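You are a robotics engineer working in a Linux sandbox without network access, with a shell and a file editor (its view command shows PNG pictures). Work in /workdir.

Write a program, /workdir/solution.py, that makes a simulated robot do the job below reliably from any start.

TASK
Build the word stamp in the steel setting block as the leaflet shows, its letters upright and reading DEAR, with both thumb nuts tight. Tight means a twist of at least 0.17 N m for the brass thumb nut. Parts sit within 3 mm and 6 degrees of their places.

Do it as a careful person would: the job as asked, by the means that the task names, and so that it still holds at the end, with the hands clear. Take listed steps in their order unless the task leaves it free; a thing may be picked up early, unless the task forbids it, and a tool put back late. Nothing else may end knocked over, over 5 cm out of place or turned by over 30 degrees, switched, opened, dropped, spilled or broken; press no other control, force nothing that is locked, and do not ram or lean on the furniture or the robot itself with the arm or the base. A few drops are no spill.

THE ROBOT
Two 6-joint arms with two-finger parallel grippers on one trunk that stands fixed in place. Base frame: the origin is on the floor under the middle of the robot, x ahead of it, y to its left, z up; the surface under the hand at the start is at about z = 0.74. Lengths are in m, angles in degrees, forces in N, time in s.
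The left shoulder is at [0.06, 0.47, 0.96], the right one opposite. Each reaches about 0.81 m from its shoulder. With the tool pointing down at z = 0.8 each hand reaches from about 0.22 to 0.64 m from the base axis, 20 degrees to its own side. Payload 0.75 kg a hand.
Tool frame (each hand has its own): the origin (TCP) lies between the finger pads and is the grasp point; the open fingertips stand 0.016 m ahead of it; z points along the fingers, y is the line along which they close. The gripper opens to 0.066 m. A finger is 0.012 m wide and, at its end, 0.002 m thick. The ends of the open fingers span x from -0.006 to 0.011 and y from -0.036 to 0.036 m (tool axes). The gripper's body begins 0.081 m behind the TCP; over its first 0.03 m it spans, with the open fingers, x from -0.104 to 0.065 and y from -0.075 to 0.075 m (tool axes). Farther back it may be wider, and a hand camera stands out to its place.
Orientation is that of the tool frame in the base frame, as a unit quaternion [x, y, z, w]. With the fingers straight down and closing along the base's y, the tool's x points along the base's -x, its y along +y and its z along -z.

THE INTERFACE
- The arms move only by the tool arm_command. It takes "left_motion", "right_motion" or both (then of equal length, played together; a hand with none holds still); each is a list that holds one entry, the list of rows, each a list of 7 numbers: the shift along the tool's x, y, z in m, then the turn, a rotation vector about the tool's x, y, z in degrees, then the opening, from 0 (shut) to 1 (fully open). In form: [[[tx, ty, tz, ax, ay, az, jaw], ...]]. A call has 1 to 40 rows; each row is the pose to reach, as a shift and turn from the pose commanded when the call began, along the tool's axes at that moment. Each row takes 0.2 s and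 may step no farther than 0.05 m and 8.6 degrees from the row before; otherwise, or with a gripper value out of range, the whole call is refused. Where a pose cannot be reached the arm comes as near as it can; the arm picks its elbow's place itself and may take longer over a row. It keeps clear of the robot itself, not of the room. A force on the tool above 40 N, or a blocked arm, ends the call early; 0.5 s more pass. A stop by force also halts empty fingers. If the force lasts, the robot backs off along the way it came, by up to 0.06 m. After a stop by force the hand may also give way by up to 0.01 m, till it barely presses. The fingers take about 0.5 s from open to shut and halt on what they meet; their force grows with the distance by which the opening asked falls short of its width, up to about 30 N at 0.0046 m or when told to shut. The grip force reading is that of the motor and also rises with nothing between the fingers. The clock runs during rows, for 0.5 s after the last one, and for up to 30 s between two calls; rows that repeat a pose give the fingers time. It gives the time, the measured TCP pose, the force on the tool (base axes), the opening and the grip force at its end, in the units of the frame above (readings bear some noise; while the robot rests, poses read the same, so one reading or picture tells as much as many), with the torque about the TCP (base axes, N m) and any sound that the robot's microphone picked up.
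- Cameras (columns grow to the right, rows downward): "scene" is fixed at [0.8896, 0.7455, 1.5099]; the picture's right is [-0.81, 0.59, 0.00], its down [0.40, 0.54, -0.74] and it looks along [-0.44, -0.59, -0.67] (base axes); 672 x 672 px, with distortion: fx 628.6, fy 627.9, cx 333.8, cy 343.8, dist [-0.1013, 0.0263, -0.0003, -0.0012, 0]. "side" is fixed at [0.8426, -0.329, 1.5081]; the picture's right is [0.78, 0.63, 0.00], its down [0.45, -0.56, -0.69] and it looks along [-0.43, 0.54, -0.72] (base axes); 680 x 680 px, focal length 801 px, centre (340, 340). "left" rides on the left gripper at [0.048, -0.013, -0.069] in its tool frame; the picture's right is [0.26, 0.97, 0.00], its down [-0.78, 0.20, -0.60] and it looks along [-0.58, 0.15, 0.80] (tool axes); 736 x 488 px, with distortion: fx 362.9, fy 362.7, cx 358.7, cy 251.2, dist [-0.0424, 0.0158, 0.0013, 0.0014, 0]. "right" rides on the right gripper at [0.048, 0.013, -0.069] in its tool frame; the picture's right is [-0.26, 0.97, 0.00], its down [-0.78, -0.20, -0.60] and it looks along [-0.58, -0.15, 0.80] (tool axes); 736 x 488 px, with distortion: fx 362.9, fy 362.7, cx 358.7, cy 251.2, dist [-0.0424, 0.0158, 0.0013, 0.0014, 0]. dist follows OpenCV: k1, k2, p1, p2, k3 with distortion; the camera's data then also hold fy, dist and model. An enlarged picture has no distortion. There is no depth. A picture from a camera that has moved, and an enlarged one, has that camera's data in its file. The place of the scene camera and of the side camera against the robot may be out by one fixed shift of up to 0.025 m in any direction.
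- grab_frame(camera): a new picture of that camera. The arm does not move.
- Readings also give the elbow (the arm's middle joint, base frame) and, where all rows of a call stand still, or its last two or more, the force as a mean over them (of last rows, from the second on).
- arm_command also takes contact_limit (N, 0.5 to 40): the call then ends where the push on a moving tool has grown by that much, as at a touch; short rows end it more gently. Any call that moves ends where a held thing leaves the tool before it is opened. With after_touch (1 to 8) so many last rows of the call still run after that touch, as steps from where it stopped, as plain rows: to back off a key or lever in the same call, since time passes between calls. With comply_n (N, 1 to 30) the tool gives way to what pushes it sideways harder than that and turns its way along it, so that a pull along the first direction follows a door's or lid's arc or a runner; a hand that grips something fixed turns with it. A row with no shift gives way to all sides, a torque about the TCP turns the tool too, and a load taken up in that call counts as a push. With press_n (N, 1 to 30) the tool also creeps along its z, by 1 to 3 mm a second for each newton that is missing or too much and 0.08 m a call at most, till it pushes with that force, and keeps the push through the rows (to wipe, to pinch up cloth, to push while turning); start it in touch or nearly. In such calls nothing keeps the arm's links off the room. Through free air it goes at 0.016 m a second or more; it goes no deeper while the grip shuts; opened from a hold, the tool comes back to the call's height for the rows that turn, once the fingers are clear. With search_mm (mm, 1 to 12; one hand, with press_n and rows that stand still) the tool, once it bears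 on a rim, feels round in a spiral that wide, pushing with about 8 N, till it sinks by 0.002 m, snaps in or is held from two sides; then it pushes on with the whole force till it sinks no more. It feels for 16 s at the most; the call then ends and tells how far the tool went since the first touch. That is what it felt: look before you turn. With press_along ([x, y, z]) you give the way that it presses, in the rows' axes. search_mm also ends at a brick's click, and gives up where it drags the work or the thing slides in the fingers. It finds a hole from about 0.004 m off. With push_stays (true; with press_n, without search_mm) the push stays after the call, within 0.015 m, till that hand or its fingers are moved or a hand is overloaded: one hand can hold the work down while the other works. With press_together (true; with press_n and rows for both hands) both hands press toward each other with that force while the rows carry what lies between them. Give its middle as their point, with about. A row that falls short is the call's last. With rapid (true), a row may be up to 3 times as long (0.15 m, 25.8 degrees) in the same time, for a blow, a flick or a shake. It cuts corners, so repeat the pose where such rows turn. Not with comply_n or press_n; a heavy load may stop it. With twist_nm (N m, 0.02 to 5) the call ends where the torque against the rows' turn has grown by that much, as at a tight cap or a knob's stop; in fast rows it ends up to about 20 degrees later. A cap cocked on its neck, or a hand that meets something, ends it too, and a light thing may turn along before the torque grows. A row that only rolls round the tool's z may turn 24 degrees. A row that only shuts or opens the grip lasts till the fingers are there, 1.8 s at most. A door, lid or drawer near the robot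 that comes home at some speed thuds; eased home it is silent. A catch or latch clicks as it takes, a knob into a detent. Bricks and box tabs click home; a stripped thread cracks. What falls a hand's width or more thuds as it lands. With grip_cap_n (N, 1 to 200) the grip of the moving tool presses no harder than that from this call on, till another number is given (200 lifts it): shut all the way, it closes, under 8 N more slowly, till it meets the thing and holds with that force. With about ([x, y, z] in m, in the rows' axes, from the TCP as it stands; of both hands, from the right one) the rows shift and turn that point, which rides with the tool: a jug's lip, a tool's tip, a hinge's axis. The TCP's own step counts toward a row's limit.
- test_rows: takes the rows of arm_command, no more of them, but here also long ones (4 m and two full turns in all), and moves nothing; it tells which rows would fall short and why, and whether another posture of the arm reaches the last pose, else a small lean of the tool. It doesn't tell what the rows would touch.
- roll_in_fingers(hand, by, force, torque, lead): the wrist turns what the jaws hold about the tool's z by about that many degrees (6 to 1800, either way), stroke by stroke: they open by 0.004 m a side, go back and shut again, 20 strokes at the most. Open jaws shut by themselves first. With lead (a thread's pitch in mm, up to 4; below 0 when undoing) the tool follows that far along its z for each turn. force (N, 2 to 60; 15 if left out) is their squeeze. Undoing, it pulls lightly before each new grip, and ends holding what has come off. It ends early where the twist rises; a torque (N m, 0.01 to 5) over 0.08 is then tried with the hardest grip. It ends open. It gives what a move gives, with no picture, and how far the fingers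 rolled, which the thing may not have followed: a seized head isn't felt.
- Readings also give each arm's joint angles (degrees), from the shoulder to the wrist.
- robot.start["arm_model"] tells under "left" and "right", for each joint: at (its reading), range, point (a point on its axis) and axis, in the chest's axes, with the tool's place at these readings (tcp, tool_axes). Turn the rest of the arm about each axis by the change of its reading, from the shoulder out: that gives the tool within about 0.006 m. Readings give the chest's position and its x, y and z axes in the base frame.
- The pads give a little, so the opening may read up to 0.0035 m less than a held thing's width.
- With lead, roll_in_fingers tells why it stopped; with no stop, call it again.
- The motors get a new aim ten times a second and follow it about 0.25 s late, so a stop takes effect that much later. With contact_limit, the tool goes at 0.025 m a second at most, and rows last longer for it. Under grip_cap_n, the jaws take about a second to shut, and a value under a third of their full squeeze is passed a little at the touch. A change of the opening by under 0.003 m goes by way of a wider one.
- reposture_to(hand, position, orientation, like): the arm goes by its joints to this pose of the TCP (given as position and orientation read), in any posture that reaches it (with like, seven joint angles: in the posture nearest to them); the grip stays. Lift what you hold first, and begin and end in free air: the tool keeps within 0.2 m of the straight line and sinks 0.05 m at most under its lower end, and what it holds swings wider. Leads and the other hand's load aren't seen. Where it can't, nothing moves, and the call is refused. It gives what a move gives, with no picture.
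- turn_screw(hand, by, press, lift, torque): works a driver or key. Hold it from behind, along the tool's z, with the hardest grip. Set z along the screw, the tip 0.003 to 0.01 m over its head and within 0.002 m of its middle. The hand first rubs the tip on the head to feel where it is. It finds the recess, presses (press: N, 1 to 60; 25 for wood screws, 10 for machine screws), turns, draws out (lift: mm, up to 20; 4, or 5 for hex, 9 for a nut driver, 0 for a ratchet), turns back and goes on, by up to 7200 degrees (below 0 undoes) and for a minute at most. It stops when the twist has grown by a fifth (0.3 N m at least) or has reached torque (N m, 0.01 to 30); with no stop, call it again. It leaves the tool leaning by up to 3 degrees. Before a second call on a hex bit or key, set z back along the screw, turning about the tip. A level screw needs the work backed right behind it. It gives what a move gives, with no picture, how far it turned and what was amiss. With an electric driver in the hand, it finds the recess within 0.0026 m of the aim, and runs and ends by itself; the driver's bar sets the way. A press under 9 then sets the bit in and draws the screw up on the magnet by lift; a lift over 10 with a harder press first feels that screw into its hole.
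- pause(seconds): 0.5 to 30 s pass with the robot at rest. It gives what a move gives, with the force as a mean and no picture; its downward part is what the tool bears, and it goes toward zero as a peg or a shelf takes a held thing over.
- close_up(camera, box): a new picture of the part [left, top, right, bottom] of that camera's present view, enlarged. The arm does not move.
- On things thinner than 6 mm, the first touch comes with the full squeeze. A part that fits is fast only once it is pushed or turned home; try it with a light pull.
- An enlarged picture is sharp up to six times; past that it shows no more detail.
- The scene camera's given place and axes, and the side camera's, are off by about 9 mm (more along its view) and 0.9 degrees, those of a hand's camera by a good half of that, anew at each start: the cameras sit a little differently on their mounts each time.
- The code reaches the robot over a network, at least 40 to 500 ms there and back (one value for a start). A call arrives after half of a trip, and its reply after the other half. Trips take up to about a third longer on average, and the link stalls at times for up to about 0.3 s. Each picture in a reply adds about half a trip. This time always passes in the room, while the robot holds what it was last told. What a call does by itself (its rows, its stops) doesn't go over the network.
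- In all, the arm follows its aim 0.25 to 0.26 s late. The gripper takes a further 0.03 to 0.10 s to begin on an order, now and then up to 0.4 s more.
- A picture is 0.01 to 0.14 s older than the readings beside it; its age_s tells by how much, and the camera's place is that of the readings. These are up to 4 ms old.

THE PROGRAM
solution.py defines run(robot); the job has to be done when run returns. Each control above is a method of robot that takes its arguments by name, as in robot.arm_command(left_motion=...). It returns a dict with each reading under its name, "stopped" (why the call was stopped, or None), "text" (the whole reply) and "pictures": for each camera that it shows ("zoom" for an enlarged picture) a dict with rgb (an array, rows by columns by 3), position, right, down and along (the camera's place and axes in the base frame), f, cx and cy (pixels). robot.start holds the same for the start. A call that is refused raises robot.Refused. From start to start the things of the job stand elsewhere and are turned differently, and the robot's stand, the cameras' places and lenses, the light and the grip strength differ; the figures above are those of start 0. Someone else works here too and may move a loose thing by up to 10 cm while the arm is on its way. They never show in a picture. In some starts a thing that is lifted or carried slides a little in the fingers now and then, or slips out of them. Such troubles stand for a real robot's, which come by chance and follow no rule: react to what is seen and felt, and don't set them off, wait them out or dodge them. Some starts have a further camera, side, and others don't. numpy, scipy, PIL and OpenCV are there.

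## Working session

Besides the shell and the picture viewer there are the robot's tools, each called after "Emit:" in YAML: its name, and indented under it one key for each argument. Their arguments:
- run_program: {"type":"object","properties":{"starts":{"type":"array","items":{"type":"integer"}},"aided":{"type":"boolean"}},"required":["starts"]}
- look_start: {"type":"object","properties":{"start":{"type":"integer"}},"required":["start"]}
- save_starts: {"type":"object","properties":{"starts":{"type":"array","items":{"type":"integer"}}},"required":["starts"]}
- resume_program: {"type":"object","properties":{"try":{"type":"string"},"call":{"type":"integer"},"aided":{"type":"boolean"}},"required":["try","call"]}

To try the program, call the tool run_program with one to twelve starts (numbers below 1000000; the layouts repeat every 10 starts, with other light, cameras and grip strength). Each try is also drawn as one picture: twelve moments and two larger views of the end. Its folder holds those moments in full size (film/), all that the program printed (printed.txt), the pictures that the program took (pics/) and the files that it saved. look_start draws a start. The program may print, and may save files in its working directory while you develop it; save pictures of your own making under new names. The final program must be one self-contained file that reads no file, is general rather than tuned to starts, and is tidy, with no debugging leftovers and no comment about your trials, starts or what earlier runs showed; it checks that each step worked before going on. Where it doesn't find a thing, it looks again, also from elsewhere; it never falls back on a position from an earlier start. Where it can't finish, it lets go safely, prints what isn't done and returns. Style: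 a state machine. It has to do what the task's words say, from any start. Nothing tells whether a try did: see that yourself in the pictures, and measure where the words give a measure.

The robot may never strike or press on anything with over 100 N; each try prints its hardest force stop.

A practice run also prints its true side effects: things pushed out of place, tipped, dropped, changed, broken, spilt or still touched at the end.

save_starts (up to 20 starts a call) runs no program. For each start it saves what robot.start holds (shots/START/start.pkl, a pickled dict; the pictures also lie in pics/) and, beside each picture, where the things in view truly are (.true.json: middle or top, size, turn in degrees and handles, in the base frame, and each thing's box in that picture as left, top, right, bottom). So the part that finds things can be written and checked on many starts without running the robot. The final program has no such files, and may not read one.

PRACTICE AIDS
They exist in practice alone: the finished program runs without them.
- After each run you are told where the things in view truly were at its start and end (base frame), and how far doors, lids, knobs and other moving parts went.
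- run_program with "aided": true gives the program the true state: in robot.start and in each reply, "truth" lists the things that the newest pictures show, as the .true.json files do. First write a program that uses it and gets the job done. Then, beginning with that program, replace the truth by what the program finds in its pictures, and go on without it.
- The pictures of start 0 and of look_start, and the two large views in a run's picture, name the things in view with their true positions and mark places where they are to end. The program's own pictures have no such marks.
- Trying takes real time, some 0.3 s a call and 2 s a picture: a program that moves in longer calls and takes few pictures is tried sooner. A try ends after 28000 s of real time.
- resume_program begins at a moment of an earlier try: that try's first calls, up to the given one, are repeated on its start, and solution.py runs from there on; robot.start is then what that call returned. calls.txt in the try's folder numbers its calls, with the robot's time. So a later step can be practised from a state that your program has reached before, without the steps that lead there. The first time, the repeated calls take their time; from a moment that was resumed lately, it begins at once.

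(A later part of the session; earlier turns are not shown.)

```bash
cd /workdir && cat src/j_job.py
```

```text
# ---------------------------------------------------------------- the job

VIEWS = [('left', (0.28, 0.19, 1.04), -15), ('left', (0.27, 0.05, 1.02), -15), ('left', (0.36, 0.1, 1.0), 60),
         ('right', (0.27, -0.08, 1.0), 15), ('right', (0.36, -0.03, 0.98), -50), ('right', (0.33, -0.16, 0.95), 15),
         ('left', (0.28, -0.02, 0.97), -15), ('left', (0.33, 0.02, 0.95), 0), ('left', (0.31, 0.17, 0.95), 0)]
CLOSE_VIEWS = [(0.47, y) for y in (0.28, 0.14, 0.0, -0.14)] + [(0.33, y) for y in (-0.22, -0.06, 0.1, 0.26)]
VIEW_YAWS = (0, 70, -70, 140, -140)
MOST_TRIES, MOST_TROUBLES = 14, 25


class State(enum.Enum):
    RISE, SURVEY, CHOOSE, PICK, SET_DOWN, INSERT, VERIFY, DRAW, SCREW, INSPECT, RECOVER, RETREAT, END = range(13)


class Work(enum.Enum):
    PLACE, RUN_DOWN, SNUG, TIGHTEN = 'put in place', 'run down', 'made snug', 'tightened'


class Job:
    """The state machine. Each state is the method of its name, which returns the next state."""

    def __init__(self, robot):
        self.parts = make_parts()
        self.block, self.frame, self.handle, *self.letters, first, second, self.leaflet = self.parts
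        self.nuts = [first, second]
        self.hands = Hands(robot, self.parts)
        self.eyes = self.hands.eyes
        # One nut alone would lever the plate up, so both go down before either is tightened.
        self.steps = [(part, Work.PLACE) for part in [self.frame] + self.letters + [self.handle]] + [
            (first, Work.PLACE), (first, Work.RUN_DOWN), (second, Work.PLACE), (second, Work.SNUG),
            (first, Work.TIGHTEN), (second, Work.TIGHTEN)]
        self.move = self.way = self.reading = None
        self.drawn = np.zeros(3)
        self.tries = self.misses = self.troubles = self.draws = self.rounds = 0

    @property
    def belief(self):
        return self.hands.belief

    def run(self, state=State.RISE):
        while state is not State.END:
            try:
                state = getattr(self, state.name.lower())()
            except Trouble as trouble:
                print(f'{state.name.lower()}: {trouble}')
                self.troubles += 1
                if state in (State.PICK, State.SET_DOWN, State.INSERT, State.DRAW):
                    self.move.hold.cost += 0.5
                over = self.troubles - MOST_TROUBLES
                state = State.RECOVER if over < 0 else State.RETREAT if over < 3 else State.END
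        for part, work in self.steps:
            print(f'Not done: the {part} is not {work.value}.')

    def step_done(self):
        part, work = self.steps.pop(0)
        self.tries = 0
        print(f'The {part} is {work.value}.')

    def rise(self):
        self.hands.rise()
        return State.SURVEY

    # ---- finding the parts

    def missing(self):
        return [part for part in [self.leaflet] + self.parts[:-1]
                if part in self.hands.lost or part not in self.belief.support]

    def views_of(self, at, height, yaws):
        """The hands and tool poses that show a place from this height, looking along those of yaws that can be had."""
        for yaw in yaws:
            room, tool = self.hands.room(), hanging((*at[:2], height), yaw) @ shift(0.6 * (height - TABLE_Z))
            sides = [side for side in SIDES if room.arm_cost(side, tool) < 1]
            if sides and room.finger_gap(tool, FULL_OPENING) > 0.012:
                yield min(sides, key=lambda side: side in self.hands.parked), tool

    def views(self):
        """Where to look from: round the places where parts were lost, over the whole table, then closer up."""
        for part, at in list(self.hands.lost.items()):
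            yield from itertools.takewhile(lambda _: part in self.hands.lost, self.views_of(at, 0.93, VIEW_YAWS))
        for side, at, yaw in VIEWS:
            yield side, hanging(at, yaw)
        for at in CLOSE_VIEWS if self.belief.knows(self.leaflet) else ():
            yield from itertools.islice(self.views_of(at, 0.9, np.roll(VIEW_YAWS, -self.troubles)), 1)

    def search(self, part):
        """Seeks a part in the last picture; a lost one may have toppled, or lie in its seat or on the block."""
        lost = part in self.hands.lost
        if part is self.leaflet:
            return self.eyes.find(part, ((0.25, 0.55), (0.3, 0.8)), 16)
        if self.belief.knows(part) and self.eyes.track(part, STANDING):
            return True
        if self.move and self.move.part is part and self.move.support != TABLE and self.belief.knows(self.move.support):
            if self.eyes.find_at(part, self.move.support, self.move.place, ASKEW):
                return True
        if self.eyes.find(part, ZONE, any_posture=lost):
            return True
        if not lost or part is self.block:
            return False
        near = around(self.belief.place(self.block)[:, 3], 0.1)
        return any(self.eyes.find(part, near, 3, height, PERCHED) for height in (0.013, 0.024, 0.038))

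    def examine(self, part):
        """Makes sure of a part that may have toppled, and of its posture, by a closer look from the side."""
        place = self.belief.between(TABLE, part)[0]
        if not (part.posture or part in self.nuts) or place[2, 3] > 5 * MM:
            return True
        yaws = [yaw_of(place) + off + half for off in (0, 25, -25, 50, -50) for half in (0, 180)]
        views = list(itertools.islice(self.views_of(place[:, 3], 0.86, yaws), 2))
        for side, tool in views:
            self.hands.travel(side, tool)
            self.hands.look(side)
            self.hands.confirm_all(but=[part])
            if self.eyes.find(part, around(place[:, 3], 0.015), 1, any_posture=True):
                return True
        if not part.posture and (not views or self.eyes.track(part, STANDING)):
            return True
        self.eyes.decoys.append(place[:2, 3])
        self.hands.forget(part)
        return False

    def survey(self):
        least, self.eyes.decoys = 0 if self.eyes.bare.any() else 5, []
        for count, (side, tool) in enumerate(self.views()):
            if count >= least and not self.missing():
                break
            self.hands.travel(side, tool)
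            self.hands.look(side)
            for part in self.hands.confirm_all(but=self.missing()):
                if part is not self.block:
                    self.hands.lose(part)
            found = [part for part in self.missing() if self.search(part)]
            self.eyes.map_table()
            for part in found:
                if part in self.hands.lost and self.examine(part):
                    del self.hands.lost[part]
        return State.CHOOSE

    # ---- choosing the next move

    def seats(self, part):
        """What a part goes on, and its places there."""
        if part is self.frame:
            return self.block, [shift(z=POCKET_FLOOR * MM) @ turn('z', yaw) for yaw in (0, 180)]
        if part is self.handle:
            return self.frame, [shift(z=PLATE_SEAT * MM) @ turn('z', yaw) for yaw in (0, 180)]
        if part in self.letters:
            slot = self.letters.index(part)
            if slot == 0:
                self.reading = turn('z', 180 * (self.belief.place(self.frame)[1, 0] > 0))
            return self.frame, [self.reading @ shift((slot - 1.5) * PITCH * MM, 0, LETTER_SEAT * MM)]
        taken = [self.end_of(nut) for nut in self.nuts if (nut, Work.PLACE) not in self.steps]
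        return self.frame, [shift(end * STUD_X * MM, 0, NUT_SEAT * MM) @ turn('z', yaw)
                            for end in (-1, 1) if end not in taken for yaw in range(0, 360, 45)]

    def end_of(self, nut):
        return np.sign(self.belief.between(self.frame, nut)[0][0, 3])

    def picks(self, part):
        if self.belief.support[part] in SIDES:
            return [(0.0, self.move.side, self.move.hold)]
        return holds_on(self.hands.room([part]), part)

    def draw_needed(self):
        """Plans to draw the block nearer, by its frame, if a stud is too far off for a hand to turn its nut well."""
        room = self.hands.room(self.eyes.riders(self.block))
        if self.draws > 3 or stud_stretch(room, self.belief.place(self.block)) < STEADY_REACH + 7 * MM:
            return False
        near = self.hands.room([self.frame])
        picks = holds_on(near, self.frame)
        sides = [side for side in SIDES if any(side in pick for pick in picks)]
        if not sides:
            return False
        side, self.way = plan_draw(self.eyes, room, self.block, sides, self.drawn)
        end = shift(*self.way) @ self.belief.place(self.frame)
        hold = cheapest_at(near, [pick for pick in picks if side in pick], end, LEAVE_GAP)[2]
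        if not (hold and self.way.any()):
            return False
        self.move = Move(self.frame, side, hold, self.block, self.belief.between(self.block, self.frame)[0])
        return True

    def choose(self):
        if not self.steps:
            return State.INSPECT
        part, work = self.steps[0]
        self.tries += 1
        if self.tries > MOST_TRIES:
            return State.RETREAT
        absent = [each for each in self.missing() if each in (part, self.block, self.leaflet)]
        if absent:
            self.tries += 4
            raise Trouble(f'not found: {absent}')
        seat = self.seat_of(part)
        if seat is None and work is not Work.PLACE:
            self.steps.insert(0, (part, Work.PLACE))
            return State.CHOOSE
        if seat is not None and work is Work.PLACE:
            self.belief.seat(part, self.seats(part)[0], seat, part.play)
            self.step_done()
            return State.CHOOSE
        held = self.belief.support[part] in SIDES
        if part is not self.frame and not held and self.draw_needed():
            return State.DRAW
        room = self.hands.room(self.eyes.riders(part))
        spots = free_spots(self.eyes, room, part)
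        if part.posture:
            move = plan_setting_down(room, part, self.picks(part), spots)
        elif work is Work.PLACE:
            move = plan_move(room, part, self.picks(part), *self.seats(part), spots, self.misses * held)
        else:
            move = plan_screwing(room, part, self.frame, shift(*seat[:2, 3], NUT_SEAT * MM))
        if move is None:
            raise Trouble(f'there is no way to get at the {part}')
        self.move = move
        if work is not Work.PLACE:
            return State.SCREW
        return self.carry() if held else State.PICK

    # ---- handling

    def carry(self):
        return State.SET_DOWN if self.move.support == TABLE else State.INSERT

    def pick(self):
        if not self.hands.reach(self.move):
            return State.CHOOSE
        if self.move.part in self.nuts and self.seat_of(self.move.part) is not None:
            self.hands.withdraw(self.move.side)
            return State.CHOOSE
        self.hands.grasp(self.move)
        self.misses = 0
        return self.carry()

    def set_down(self):
        if self.hands.set_down(self.move) and self.move.part.posture:
            self.hands.lose(self.move.part)
            return State.SURVEY
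        return State.CHOOSE

    def insert(self):
        move, hands = self.move, self.hands
        hands.travel(move.side, hands.vantage(move))
        hands.check_held(move)
        if not hands.sight_anew(move.side, move.support, least=0.15):
            return State.CHOOSE
        hands.travel(move.side, hands.over_goal(move, move.part.mouth + 0.025))
        depth = (THREAD_LENGTH * (move.part in self.nuts) + 3) * MM
        # Feeling round with a long part that is half in would drag the block, so those are aimed anew first.
        if not hands.insert(move, depth, 0 if move.part in (self.frame, self.handle) and self.misses < 2 else 2):
            print(f'The {move.part} did not go in.')
            self.misses += 1
            hands.withdraw(move.side)
            return State.CHOOSE
        if move.part in self.nuts:
            hands.start_thread(move)
        else:
            self.belief.seat(move.part, move.support, move.place, move.part.play)
        hands.let_go(move)
        return State.VERIFY

    def seat_of(self, part):
        """The seat that a part is believed to be in, or None. That of a nut is as high as the nut is on its stud."""
        if not self.belief.knows(part) or self.belief.support[part] in SIDES:
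            return None
        if part in self.nuts:
            # Beside its stud a nut couldn't stand this near to it. Lifting it would lift the whole stamp.
            place = self.belief.between(self.frame, part)[0]
            x, y, z = place[:3, 3] / MM
            threaded = (np.hypot(abs(x) - STUD_X, y) < 7 and -5 < z - NUT_SEAT < THREAD_LENGTH + 2.5
                        and angle_between(place[:3, 2], UP) < 15 and not part.posture)
            return shift(np.sign(x) * STUD_X * MM, 0, z * MM) if threaded else None
        support, seats = self.seats(part)
        for seat in seats:
            off = np.abs(step_of(inv(seat) @ self.belief.between(support, part)[0]))
            if off[:3].max() < 2.4 * MM and np.degrees(off[3:].max()) < 4.5:
                return seat
        return None

    def verify(self):
        part, side = self.move.part, self.move.side
        self.hands.look(side)
        for below in self.belief.stack(part)[:-1]:
            self.hands.track(below)
        if not self.eyes.track(part, ASKEW):
            self.hands.lose(part)
            raise Trouble(f'the {part} is not where it was left')
        return State.CHOOSE

    def draw(self):
        if self.hands.reach(self.move):
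            start = self.belief.place(self.block)
            self.draws, self.drawn = self.draws + 1, self.drawn + self.way
            self.hands.draw(self.move, self.way)
            self.hands.sight_anew(self.move.side, self.frame)
            self.drawn += (self.belief.place(self.block) - start)[:3, 3] - self.way
        return State.CHOOSE

    def screw(self):
        move, hands, (nut, work) = self.move, self.hands, self.steps[0]
        self.belief.seat(nut, self.frame, raised(move.place, hands.height(move)), nut.play)
        if not hands.reach(move):
            return State.CHOOSE
        hands.run_down(move)
        loose = 0 if work is Work.RUN_DOWN else hands.tighten(move, TIGHT if work is Work.TIGHTEN else SNUG)
        hands.let_go(move)
        self.step_done()
        # A nut that still had some way to go may have eased the other one, or merely met a rough spot.
        # So each has to take the twist at once, from a fresh grip.
        if work is Work.TIGHTEN and (loose > 25 or not self.rounds) and self.rounds < 4:
            self.rounds += 1
            self.steps = [(each, Work.TIGHTEN) for each in sorted(self.nuts, key=lambda each: each is nut)]
        return State.CHOOSE

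    # ---- ending

    def inspect(self):
        self.hands.sight_anew(self.move.side, self.move.part)
        for part in [self.handle] + self.nuts:
            if not self.eyes.confirm(part):
                self.eyes.track(part, ASKEW)
            if self.seat_of(part) is None:
                self.steps.append((part, Work.PLACE))
        return State.RETREAT

    def recover(self):
        for side in SIDES:
            if side not in self.hands.parked:
                self.hands.back_off(side)
        return State.SURVEY

    def retreat(self):
        for side in SIDES:
            part = self.hands.held(side)
            if part:
                room = self.hands.room()
                move = plan_setting_down(room, part, self.picks(part), free_spots(self.eyes, room, part))
                if not (move and self.hands.set_down(move)):
                    raise Trouble(f'there is no room to set the {part} down')
            self.hands.park(side)
        return State.END


def run(robot):
    Job(robot).run()
```

```bash
cd /workdir && cat src/i_skills.py
```

```text
# ---------------------------------------------------------------- skills

PARKING = {'left': hanging((0.27, 0.36, 1.1), -15), 'right': hanging((0.28, -0.34, 1.07), 15)}
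HUBS = {'left': (0.35, 0.08), 'right': (0.35, -0.1)}
TOUCH = 7.0
BITE, SNUG, FIRM, TIGHT = 0.1, 0.14, 0.2, 0.27
FREE_TURNS, SPARE_GAP, PRESS = 5.2, 2.3 * MM, 3 * MM
STANDING, SET_DOWN, DRAGGED = (spread((mm, mm, 0.1), (0.1, 0.1, mm)) for mm in (6, 2.5, 1.5))
IN_FINGERS, ASKEW, ALONG_STUD = spread(2, 5), spread(5, 10), spread((0, 0, 2), 0)


def raised(place, height):
    return shift(z=height) @ place


class Hands:
    """What the arms do with the parts, guided by the hand cameras."""

    def __init__(self, robot, parts):
        self.parts, self.arms = parts, {side: Arm(robot, side) for side in SIDES}
        self.eyes = Eyes(parts)
        self.gauged, self.parked, self.lost, self.turns = set(), set(), {}, {}

    @property
    def belief(self):
        for side, arm in self.arms.items():
            if self.eyes.belief.joints.get(side) is not arm.q:
                self.eyes.belief.arm_at(side, arm.q)
        return self.eyes.belief

    def held(self, side):
        return next((part for part in self.parts if self.belief.support.get(part) == side), None)

    def load(self, side):
        """Points all over what a hand holds, in its tool frame."""
        part = self.held(side)
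        if part is None:
            return np.zeros((0, 3))
        return apply(self.belief.between(side, part)[0], Solid(part.look.corners).skin(8 * MM))

    def room(self, but=()):
        carried = [part for side in SIDES if self.held(side) for part in self.eyes.riders(self.held(side))]
        return Room(self.belief, self.parts, list(but) + carried)

    def lose(self, part):
        """Notes that a part has to be sought near where it was. One that carries others keeps its last pose."""
        self.lost[part] = self.belief.place(part)[:3, 3]
        if len(self.eyes.riders(part)) == 1:
            self.forget(part)

    def forget(self, part):
        self.belief.forget(part)
        part.assume(0)

    def jostled(self, part):
        """Notes that work on a part may have dragged the block, and shifted what is stacked on it within its play."""
        block, *others = self.belief.stack(part)
        self.belief.loosen(block, DRAGGED)
        for other in others:
            self.belief.loosen(other, other.play)

    # ---- going about

    def path(self, side, tools, start=None):
        path = [self.arms[side].q if start is None else start]
        for tool in tools:
            path += line(SIDES[side], path[-1], self.belief.readings_for(side, tool))
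        return path[1:]

    @staticmethod
    def check(side, stopped):
        if stopped:
            raise Trouble(f'the {side} arm was stopped: {stopped}')

    def go(self, side, *tools):
        self.check(side, self.arms[side].follow(self.path(side, tools)))

    def travel(self, side, goal):
        """Takes the hand up, over and down to goal, as low as the things on the way allow."""
        for other in SIDES:
            if other != side:
                self.park(other)
        self.parked.discard(side)
        self.check(side, self.arms[side].follow(*self.route(side, goal)))

    def route(self, side, goal):
        arm, room, load, start = self.arms[side], self.room(), self.load(side), self.belief.place(side)
        lowest = np.vstack([load, (0, 0, FINGERTIP * MM)])
        floor = CLUTTER_Z + max(-(lowest @ tool[2, :3]).min() for tool in (start, goal))
        for height in floor + np.array([0, 0.025, 0.05, 0.09, 0.15, 0.27]):
            up, over = (raised(tool, max(0.0, height - tool[2, 3])) for tool in (start, goal))
            hub = [pose(tool[:3, :3], (*HUBS[side], tool[2, 3])) for tool in (up, over)]
            for stops in ([over], hub + [over]):
                rise = self.path(side, [up])
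                across = self.path(side, stops, rise[-1])
                if room.passes(side, across, max(arm.opening, arm.jaw), load):
                    return rise, across, self.path(side, [goal], across[-1])
        raise Trouble(f'there is no free way for the {side} hand')

    def park(self, side):
        if side not in self.parked:
            self.check(side, self.arms[side].follow(*self.route(side, PARKING[side])))
            self.parked.add(side)

    def rise(self):
        """Takes both hands straight up, over everything, and then to their parking places."""
        for arm in self.arms.values():
            arm.anchor(joints_for(arm.sign, raised(arm.tool, max(0.0, 1.07 - arm.tool[2, 3]))))
        for side in sorted(SIDES, key=lambda side: -abs(self.arms[side].tool[1, 3])):
            self.arms[side].anchor(joints_for(SIDES[side], PARKING[side]))
            self.parked.add(side)

    def withdraw(self, side):
        """Lifts a hand clear of its work; it opens fully unless it holds a part."""
        arm, tool = self.arms[side], self.belief.place(side)
        self.go(side, raised(tool, np.clip(TABLE_Z + 0.2 - tool[2, 3], 0, 0.05)))
        if not self.held(side):
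            arm.grip(FULL_OPENING)
        arm.anchor(arm.q)

    def back_off(self, side):
        """Takes a hand out of whatever it was doing; it keeps only a part that it still holds."""
        arm = self.arms[side]
        if self.held(side) and arm.opening < 4 * MM:
            self.lose(self.held(side))
        if not self.held(side):
            arm.grip(arm.opening + 2 * PICK_GAP)
        self.withdraw(side)

    # ---- looking

    def look(self, side):
        arm = self.arms[side]
        self.eyes.show(side, arm.picture(), arm.q, arm.opening)
        if not self.held(side) and side not in self.gauged and self.eyes.gauge_fingers():
            self.gauged.add(side)

    def track(self, part, least=0.3):
        """Updates a part from the last picture; if it should show there and doesn't, it is sought farther off."""
        eyes, support = self.eyes, self.belief.support[part]
        if support == TABLE:
            return eyes.track(part, STANDING, least) or eyes.find(part, around(self.belief.place(part)[:, 3], 0.12))
        if support in SIDES:
            return eyes.track(part, IN_FINGERS, least) or eyes.track(part, ASKEW)
        return eyes.confirm(part, least)

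    def confirm_all(self, but=()):
        """Sharpens the belief on the resting parts; returns the loose ones that should show but are not to be seen."""
        resting = [part for part in self.parts[:-1]
                   if part not in but and self.belief.knows(part) and self.belief.support[part] not in SIDES]
        return [part for part in resting if not self.eyes.confirm(part) and self.belief.support[part] == TABLE
                and self.eyes.in_view(part) and not self.track(part)]

    def sight_anew(self, side, part, least=0.3):
        """Looks at a part and what it rests on; tells whether it still is about where it was believed to be."""
        before, stack = self.belief.place(part), self.belief.stack(part)
        self.look(side)
        if self.held(side):
            self.track(self.held(side))
        self.confirm_all(but=stack)
        if not any([self.track(each, least) for each in stack]):
            self.lose(stack[0])
            raise Trouble(f'the {stack[0]} is not where it was')
        moved = step_of(inv(before) @ self.belief.place(part))
        return np.linalg.norm(moved[:3]) < 0.012 and np.degrees(np.linalg.norm(moved[3:])) < 12

    # ---- fine moves

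    def offset(self, key, goal):
        """The shift and turn, in base axes, that take a hand or what it holds to goal."""
        now = self.belief.place(key)
        return goal[:3, 3] - now[:3, 3], rotvec(goal @ inv(now))

    def tool_for(self, side, key, goal):
        """The tool pose that brings key, the hand or what it holds, to goal."""
        return goal @ self.belief.between(key, side)[0]

    def centre(self, side, key, goal, tolerance):
        """Trims the wrist till key will pass through goal when the shoulder alone lowers the arm."""
        arm = self.arms[side]
        for _ in range(4):
            way, twist = self.offset(key, goal)
            rates = jacobian(arm.sign, arm.q)
            rates[:3] += np.cross(rates[3:].T, self.belief.between(side, key)[0][:3, 3] @ arm.tool[:3, :3].T).T
            change = np.linalg.solve(rates[[0, 1, 2, 5]][:, [1, 3, 4, 5]], np.r_[way, twist[2]])[1:]
            miss = np.linalg.norm(rates[:2, 3:] @ change)
            if (miss < tolerance and abs(np.degrees(change[2])) < 0.45) or way[2] > -2 * MM:
                return
            change = np.degrees(change)
            self.check(side, arm.trim(change / max(1.0, np.abs(change).sum() / 5)))

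    def lower(self, side, key, goal, straight_from, beyond=0.0):
        """Lowers key to goal, or beyond it, till it meets something; tells how far over goal it ends."""
        for _ in range(30):
            height = -self.offset(key, goal)[0][2]
            if height + beyond < 0.8 * MM or self.arms[side].push > TOUCH:
                break
            straight = height < straight_from
            self.check(side, self.arms[side].sink(min(height + beyond, (3.0 if straight else 1.8) * MM), straight))
        return height

    # ---- pick and place

    def reach(self, move):
        """Brings the open fingers round the part; False if it has moved so that a new plan is needed."""
        part, side, hold, arm = move.part, move.side, move.hold, self.arms[move.side]
        self.travel(side, raised(self.belief.place(part) @ hold.tool, 0.06))
        if not self.sight_anew(side, part):
            return False
        self.eyes.map_table()
        arm.jaw = min(hold.width + 2 * PICK_GAP, FULL_OPENING)
        self.go(side, *(raised(self.belief.place(part) @ hold.tool, height) for height in (0.045, 0.02)))
        if not self.sight_anew(side, part):
            self.withdraw(side)
            return False
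        goal = self.belief.place(part) @ hold.tool
        self.go(side, raised(goal, 0.006))
        self.centre(side, side, goal, 0.9 * MM)
        self.lower(side, side, goal, 0, beyond=-1.2 * MM)
        if np.abs(self.offset(side, goal)[0]).max() > 4.5 * MM:
            raise Trouble(f'the fingers do not get down to the {part}')
        return True

    def pinch(self, move):
        arm = self.arms[move.side]
        arm.grip(0)
        if not -4.5 * MM < arm.opening - move.hold.width < 2 * MM:
            raise Trouble(f'the fingers closed to {arm.opening / MM:.1f} mm on the {move.part}')

    def grasp(self, move):
        """Closes the fingers on the part, which from then on goes with the hand."""
        try:
            self.pinch(move)
        except Trouble:
            self.lose(move.part)
            raise
        slid = step_of(self.belief.between(move.side, move.part)[0] @ move.hold.tool) * (1, 0, 1, 0, 1, 0)
        place = pose_of(slid) @ inv(move.hold.tool)
        carry = adjoint(inv(place))
        self.belief.seat(move.part, move.side, place, carry @ spread((0.8, 0.4, 0.8), (1, 1, 0.8)) @ carry.T)

    def check_held(self, move):
        if self.arms[move.side].opening < move.hold.width - 6 * MM:
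            self.lose(move.part)
            raise Trouble(f'the {move.part} has left the fingers')

    def goal(self, move):
        return self.belief.place(move.support) @ move.place

    def height(self, move):
        """How far the part is over its goal."""
        return -self.offset(move.part, self.goal(move))[0][2]

    def over_goal(self, move, height):
        """The tool pose at which the held part is this high over its goal."""
        return self.tool_for(move.side, move.part, raised(self.goal(move), height))

    def let_go(self, move):
        arm = self.arms[move.side]
        arm.relax()
        arm.grip(move.hold.width + 2 * LEAVE_GAP)
        self.withdraw(move.side)

    def set_down(self, move):
        """Stands the held part on its spot of the table; False if that has been taken meanwhile."""
        self.travel(move.side, self.over_goal(move, 0.04))
        self.check_held(move)
        self.look(move.side)
        self.confirm_all()
        self.track(move.part)
        if self.room().gap(apply(self.goal(move), move.part.look.corners)) < 8 * MM:
            return False
        self.go(move.side, self.over_goal(move, 0.004))
        self.lower(move.side, move.part, self.goal(move), np.inf, beyond=4 * MM)
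        self.check_held(move)
        place = self.belief.between(TABLE, move.part)[0]
        self.belief.seat(move.part, TABLE, shift(*place[:2, 3]) @ turn('z', yaw_of(place)), SET_DOWN)
        self.let_go(move)
        return True

    def vantage(self, move):
        """A tool pose near the goal from which the held part hides least of what it goes into."""
        over, room, arm = self.over_goal(move, move.part.mouth + 0.027), self.room(), self.arms[move.side]
        load, options = self.load(move.side), [(0.5, over)]
        for x, y, z in itertools.product((0, -0.03, 0.03, 0.06), (0, -0.03, 0.03, -0.055, 0.055), (0, 0.025)):
            way = over[:3, :2] @ (x, y)
            tool = shift(*way[:2], z) @ over
            if room.arm_cost(move.side, tool) < 3 and (x == y == 0 or room.passes(
                    move.side, [self.belief.readings_for(move.side, tool)], arm.opening, load)):
                options.append((self.eyes.doubt(move.support, move.side, tool) + 0.002 * np.hypot(x, y), tool))
        return cheapest(options)[0][1]

    def sight_fit(self, move):
        """Looks at the held part and at the little that shows of its seat."""
        self.check_held(move)
        self.look(move.side)
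        self.track(move.part)
        for other in self.eyes.riders(self.belief.stack(move.support)[0]):
            self.eyes.confirm(other, least=0.04)

    def insert(self, move, depth, seeks):
        """Lowers the held part into its seat; tells whether it got to within depth of it."""
        part, side = move.part, move.side
        self.go(side, self.over_goal(move, part.mouth + 0.024), self.over_goal(move, part.mouth + 0.009))
        self.sight_fit(move)
        self.centre(side, part, raised(self.goal(move), part.mouth), 0.7 * MM)
        self.lower(side, part, self.goal(move), part.mouth - 2 * MM, beyond=3 * MM)
        for _ in range(seeks):
            if self.height(move) > depth:
                self.arms[side].seek(-self.belief.place(side)[2, :3])
        self.check_held(move)
        if self.height(move) > depth:
            self.sight_fit(move)
        self.jostled(move.support)
        return self.height(move) < depth and np.linalg.norm(self.offset(part, self.goal(move))[0][:2]) < 6 * MM

    def draw(self, move, way):
        """Pulls the block along way by the frame in its pocket."""
        side, arm, block = move.side, self.arms[move.side], move.support
        self.pinch(move)
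        start = self.belief.place(side)
        tools = [shift(*share * way - PRESS * UP) @ start for share in np.linspace(0, 1.05, 6)]
        stopped = arm.haul(self.path(side, tools))
        gone = (self.belief.place(side) - start)[:2, 3]
        self.belief.nudge(block, shift(*gone) @ self.belief.place(block), SET_DOWN)
        self.check(side, stopped)
        self.let_go(move)

    # ---- screwing

    def sector(self, move):
        return self.room([move.part]).sector(move.side, self.goal(move), move.hold)

    def astray(self, move):
        """How far (mm) the nut lies from its place between the fingers, along the tool's axes."""
        return (self.belief.between(move.side, move.part)[0] - inv(move.hold.tool))[:3, 3] / MM

    def roll(self, move, level, stops, free, **options):
        """Rolls the hand round the stud through these angles of the last joint, as for a nut this high over its seat.

        Tells why it was stopped, if it was.
        """
        side, arm, nut = move.side, self.arms[move.side], raised(self.goal(move), level)
        angles = [arm.aim[5] - arm.bias[5]]
        for stop in stops:
            angles += list(np.linspace(angles[-1], stop, int(abs(stop - angles[-1]) / 20) + 2)[1:])
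        tools = rolled(self.belief, side, nut, move.hold, angles)
        return arm.roll([self.belief.readings_for(side, tool) for tool in tools], free, **options)

    def wind_back(self, move, first, last):
        """Opens the fingers a little and brings them round the nut to where a stroke begins."""
        side, arm, stops, seen = move.side, self.arms[move.side], [first], []
        arm.grip(move.hold.width + 2 * STROKE_GAP)
        for _ in range(6):
            self.check(side, self.roll(move, self.height(move), stops, True))
            if abs(self.astray(move)[2]) < 3.5:
                self.look(side)
                self.confirm_all(but=[move.part])
                seen.append(self.eyes.track(move.part, ALONG_STUD))
                x, y, z = self.astray(move)
                if seen[-1] and -2.2 < x < 3 and abs(y) < 2.5 and -2.2 < z < 4:
                    return
            stops = [first + np.clip(last - first, -50, 50), first]
        if seen and not any(seen):
            self.lose(move.part)
        raise Trouble(f'the fingers do not come to rest round the {move.part}')

    def level(self, move):
        """The height over its seat of a nut that lay just right in the fingers as they are now."""
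        return self.height(move) + self.astray(move)[2] * MM

    def stroke(self, move, level, angle, **options):
        """Turns the gripped nut on till the last joint is at angle; tells whether a twist stopped it short."""
        arm = self.arms[move.side]
        before, stopped = arm.q[5], self.roll(move, level, [angle], False, **options)
        turns = abs(arm.q[5] - before) / 360
        self.turns[move.part] = self.turns.get(move.part, 0.0) + turns
        lower = np.clip(self.height(move) + 0.5 * MM, 0, turns * THREAD_PITCH * MM)
        self.belief.nudge(move.part, raised(self.belief.place(move.part), -lower), spread((0, 0, 0.15 * turns), 0))
        if np.linalg.norm(self.astray(move)[:2]) > 7 or 'torque' not in (stopped or 'torque'):
            raise Trouble(f'the hand was pushed off the {move.part}')
        return bool(stopped)

    def start_thread(self, move):
        """Turns the held nut on the end of its thread, so that it takes."""
        self.belief.seat(move.part, move.support, raised(move.place, THREAD_LENGTH * MM), move.part.play)
        self.turns[move.part] = 0.0
        self.stroke(move, self.level(move) - PRESS, self.sector(move)[1], twist_nm=SNUG)

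    def spare(self, move):
        """How far (degrees) the nut surely turns before it meets the plate, by the count of its turns or by sight."""
        seen = (self.height(move) - SPARE_GAP) / (THREAD_PITCH * MM)
        return 360 * max(FREE_TURNS - self.turns.get(move.part, 0.0), seen)

    def run_down(self, move):
        """Spins the nut down till it is just short of the plate, or till it is stiff in two strokes running."""
        (first, last), stiff = self.sector(move), 0
        for _ in range(int(360 * (THREAD_LENGTH / THREAD_PITCH + 4) / abs(last - first)) + 3):
            if self.spare(move) < 60 or stiff > 1:
                return
            self.wind_back(move, first, last)
            self.pinch(move)
            end = first + np.sign(last - first) * np.clip(self.spare(move), 0, abs(last - first))
            stopped = self.stroke(move, self.level(move) - PRESS, end, twist_nm=SNUG)
            stiff = stiff + 1 if stopped or self.arms[move.side].torque > FIRM else 0
        raise Trouble(f'the {move.part} does not come down')

    def tighten(self, move, twist):
        """Turns the nut on till it takes this twist, or is firm and slips in the pads; tells how far it ran loose.

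        The twists are readings, which exceed the true ones by the wrist's friction of about 0.025 N m.
        """
        arm, (first, last), loose = self.arms[move.side], self.sector(move), 0
        for _ in range(int(360 * 3.5 / abs(last - first)) + 1):
            self.wind_back(move, first, last)
            self.pinch(move)
            # Fingers that sit deep are pressed no deeper, lest they rub on the plate.
            press = np.clip((self.astray(move)[2] + 1.5) * MM, 0, PRESS / 3)
            level, felt, firm_at = self.level(move) - press, [], []
            while abs(last - arm.q[5]) > 6 and np.linalg.norm(self.astray(move)[:2]) < 4.5:
                step = 6 if firm_at or len(felt) < 2 or max(felt[-2:]) > BITE else 18
                self.stroke(move, level, arm.aim[5] + np.clip(last - arm.aim[5], -step, step))
                felt.append(arm.torque)
                loose += step * (max(felt[-5:]) < SNUG)
                if arm.torque > FIRM:
                    firm_at.append(self.astray(move)[:2])
                slips = len(firm_at) > 1 and np.linalg.norm(firm_at[-1] - firm_at[0]) > 2
                if arm.torque > twist or len(firm_at) > 5 or slips:
                    print(f'The twist on the {move.part} reads {max(felt):.2f} N m, after {loose} loose degrees.')
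                    self.jostled(move.support)
                    return loose
        raise Trouble(f'the {move.part} does not take a twist of {twist} N m')
```

```bash
cd /workdir && grep -n grab_frame runs/052_start208/calls.txt | awk '{print NR": "$0}' | tail -75 | awk '{printf "%s %s %s | ", $1,$2,$3} END{print ""}'; ls runs/052_start208/pics | tail -8; cat tools/mont.py; cat runs/052_start208/printed.txt | head -5
```

```text
89: 524:524 1136.1 | 90: 526:526 1142.9 | 91: 528:528 1145.8 | 92: 540:540 1167.4 | 93: 542:542 1177.3 | 94: 544:544 1183.7 | 95: 546:546 1186.8 | 96: 554:554 1200.1 | 97: 565:565 1219.2 | 98: 567:567 1229.5 | 99: 569:569 1236.0 | 100: 571:571 1239.2 | 101: 579:579 1252.7 | 102: 591:591 1274.0 | 103: 593:593 1282.2 | 104: 595:595 1288.0 | 105: 597:597 1291.0 | 106: 606:606 1305.8 | 107: 618:618 1326.1 | 108: 620:620 1334.9 | 109: 622:622 1343.7 | 110: 624:624 1346.3 | 111: 635:635 1369.8 | 112: 638:638 1374.9 | 113: 659:659 1407.4 | 114: 661:661 1411.5 | 115: 663:663 1414.2 | 116: 673:673 1431.8 | 117: 678:678 1448.7 | 118: 683:683 1463.5 | 119: 685:685 1467.0 | 120: 690:690 1481.3 | 121: 692:692 1485.3 | 122: 694:694 1488.9 | 123: 699:699 1502.7 | 124: 701:701 1506.7 | 125: 703:703 1511.0 | 126: 705:705 1514.8 | 127: 707:707 1518.8 | 128: 709:709 1522.7 | 129: 715:715 1538.1 | 130: 718:718 1550.4 | 131: 720:720 1553.1 | 132: 729:729 1568.0 | 133: 734:734 1579.4 | 134: 739:739 1591.7 | 135: 744:744 1603.0 | 136: 746:746 1606.6 | 137: 751:751 1616.9 | 138: 753:753 1620.3 | 139: 757:757 1628.9 | 140: 759:759 1632.1 | 141: 765:765 1643.3 | 142: 767:767 1655.0 | 143: 770:770 1672.8 | 144: 772:772 1675.5 | 145: 783:783 1693.2 | 146: 785:785 1696.8 | 147: 798:798 1717.5 | 148: 800:800 1721.2 | 149: 807:807 1738.8 | 150: 809:809 1745.7 | 151: 812:812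 1759.7 | 152: 814:814 1763.7 | 153: 829:829 1790.6 | 154: 842:842 1814.7 | 155: 844:844 1817.6 | 156: 852:852 1836.6 | 157: 855:855 1841.9 | 158: 877:877 1875.3 | 159: 884:884 1893.0 | 160: 886:886 1903.8 | 161: 889:889 1919.2 | 162: 892:892 1934.0 | 163: 895:895 1948.6 | 
950_left.json
950_left.png
953_left.json
953_left.png
956_right.json
956_right.png
959_left.json
959_left.png
import sys, cv2, numpy as np
def mont(files, cols, out, scale=1.0):
    ims=[cv2.imread(f) if isinstance(f,str) else f for f in files]
    ims=[cv2.resize(i,None,fx=scale,fy=scale,interpolation=cv2.INTER_AREA if scale<1 else cv2.INTER_CUBIC) for i in ims]
    h=max(i.shape[0] for i in ims); w=max(i.shape[1] for i in ims)
    rows=(len(ims)+cols-1)//cols
    M=np.zeros((rows*h,cols*w,3),np.uint8)
    for k,i in enumerate(ims):
        M[(k//cols)*h:(k//cols)*h+i.shape[0],(k%cols)*w:(k%cols)*w+i.shape[1]]=i
    cv2.imwrite(out,M)
if __name__=='__main__':
    mont(sys.argv[4:],int(sys.argv[2]),sys.argv[1],float(sys.argv[3]))
The frame is put in place.
The letter D is put in place.
The letter E is put in place.
The letter A is put in place.
The letter R is put in place.
```

```bash
cd /workdir && ls runs/052_start208/pics/*.png | wc -l; ls runs/052_start208/pics/*.png | tail -57 | xargs -n1 basename | tr '\n' ' '; sed -n 615,770p runs/052_start208/calls.txt | awk '{printf "%s@%s%s ", $1,$2,substr($4,1,1)}'; F=$(ls runs/052_start208/pics/*.png | tail -55 | head -20); python tools/mont.py view/208_a.png 4 0.55 $F;  F=$(ls runs/052_start208/pics/*.png | tail -35 | head -20); python tools/mont.py view/208_b.png 4 0.55 $F
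```

```text
167
675_left.png 677_left.png 679_left.png 681_left.png 692_left.png 695_left.png 717_left.png 719_left.png 721_left.png 731_left.png 736_left.png 742_left.png 744_left.png 749_left.png 751_left.png 753_left.png 758_left.png 760_left.png 762_left.png 764_left.png 766_left.png 768_left.png 775_left.png 778_left.png 780_left.png 789_left.png 794_left.png 799_left.png 804_left.png 806_left.png 811_left.png 814_left.png 818_left.png 820_left.png 826_left.png 828_left.png 831_left.png 833_left.png 844_left.png 846_left.png 860_left.png 862_left.png 869_left.png 871_left.png 874_left.png 876_left.png 891_left.png 905_left.png 907_left.png 915_left.png 918_left.png 940_left.png 948_left.png 950_left.png 953_left.png 956_right.png 959_left.png 615@1320.9a 616@1321.9r 617@1325.8a 618@1326.1g 619@1334.7a 620@1334.9g 621@1343.5a 622@1343.7g 623@1346.1a 624@1346.3g 625@1348.3a 626@1349.8a 627@1351.4a 628@1352.9a 629@1354.5a 630@1356.0a 631@1357.6a 632@1359.2a 633@1360.7a 634@1369.5a 635@1369.8g 636@1373.1a 637@1374.7a 638@1374.9g 639@1376.9a 640@1378.5a 641@1380.1a 642@1381.6a 643@1383.2a 644@1384.8a 645@1386.3a 646@1387.9a 647@1389.4a 648@1391.0a 649@1392.5a 650@1394.1a 651@1395.7a 652@1397.2a 653@1399.6a 654@1401.0a 655@1402.5a 656@1404.7a 657@1406.2a 658@1407.2r 659@1407.4g 660@1411.2a 661@1411.5g 662@1414.0a 663@1414.2g 664@1416.3a 665@1417.9a 666@1419.4a 667@1421.0a 668@1422.6a 669@1424.1a 670@1425.7a 671@1427.1a 672@1431.6a 673@1431.8g 674@1433.9a 675@1441.5a 676@1443.9a 677@1448.5a 678@1448.7g 679@1450.8a 680@1456.3a 681@1458.7a 682@1463.3a 683@1463.5g 684@1466.7a 685@1467.0g 686@1469.0a 687@1474.2a 688@1476.5a 689@1481.1a 690@1481.3g 691@1485.1a 692@1485.3g 693@1488.7a 694@1488.9g 695@1490.9a 696@1495.7a 697@1497.9a 698@1502.4a 699@1502.7g 700@1506.4a 701@1506.7g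 702@1510.7a 703@1511.0g 704@1514.6a 705@1514.8g 706@1518.5a 707@1518.8g 708@1522.4a 709@1522.7g 710@1525.4a 711@1527.5a 712@1529.1a 713@1530.0r 714@1537.8a 715@1538.1g 716@1546.3a 717@1550.1a 718@1550.4g 719@1552.8a 720@1553.1g 721@1555.2a 722@1556.8a 723@1558.3a 724@1559.9a 725@1561.7a 726@1563.3a 727@1564.8a 728@1567.8a 729@1568.0g 730@1570.0a 731@1574.0a 732@1576.2a 733@1579.2a 734@1579.4g 735@1581.4a 736@1586.1a 737@1588.5a 738@1591.5a 739@1591.7g 740@1593.8a 741@1597.4a 742@1599.8a 743@1602.7a 744@1603.0g 745@1606.3a 746@1606.6g 747@1608.7a 748@1611.2a 749@1613.6a 750@1616.7a 751@1616.9g 752@1620.0a 753@1620.3g 754@1623.5a 755@1626.1a 756@1628.6a 757@1628.9g 758@1631.9a 759@1632.1g 760@1634.2a 761@1636.3a 762@1637.8a 763@1638.8r 764@1643.0a 765@1643.3g 766@1654.8a 767@1655.0g 768@1664.4a 769@1672.5a 770@1672.8g 
```

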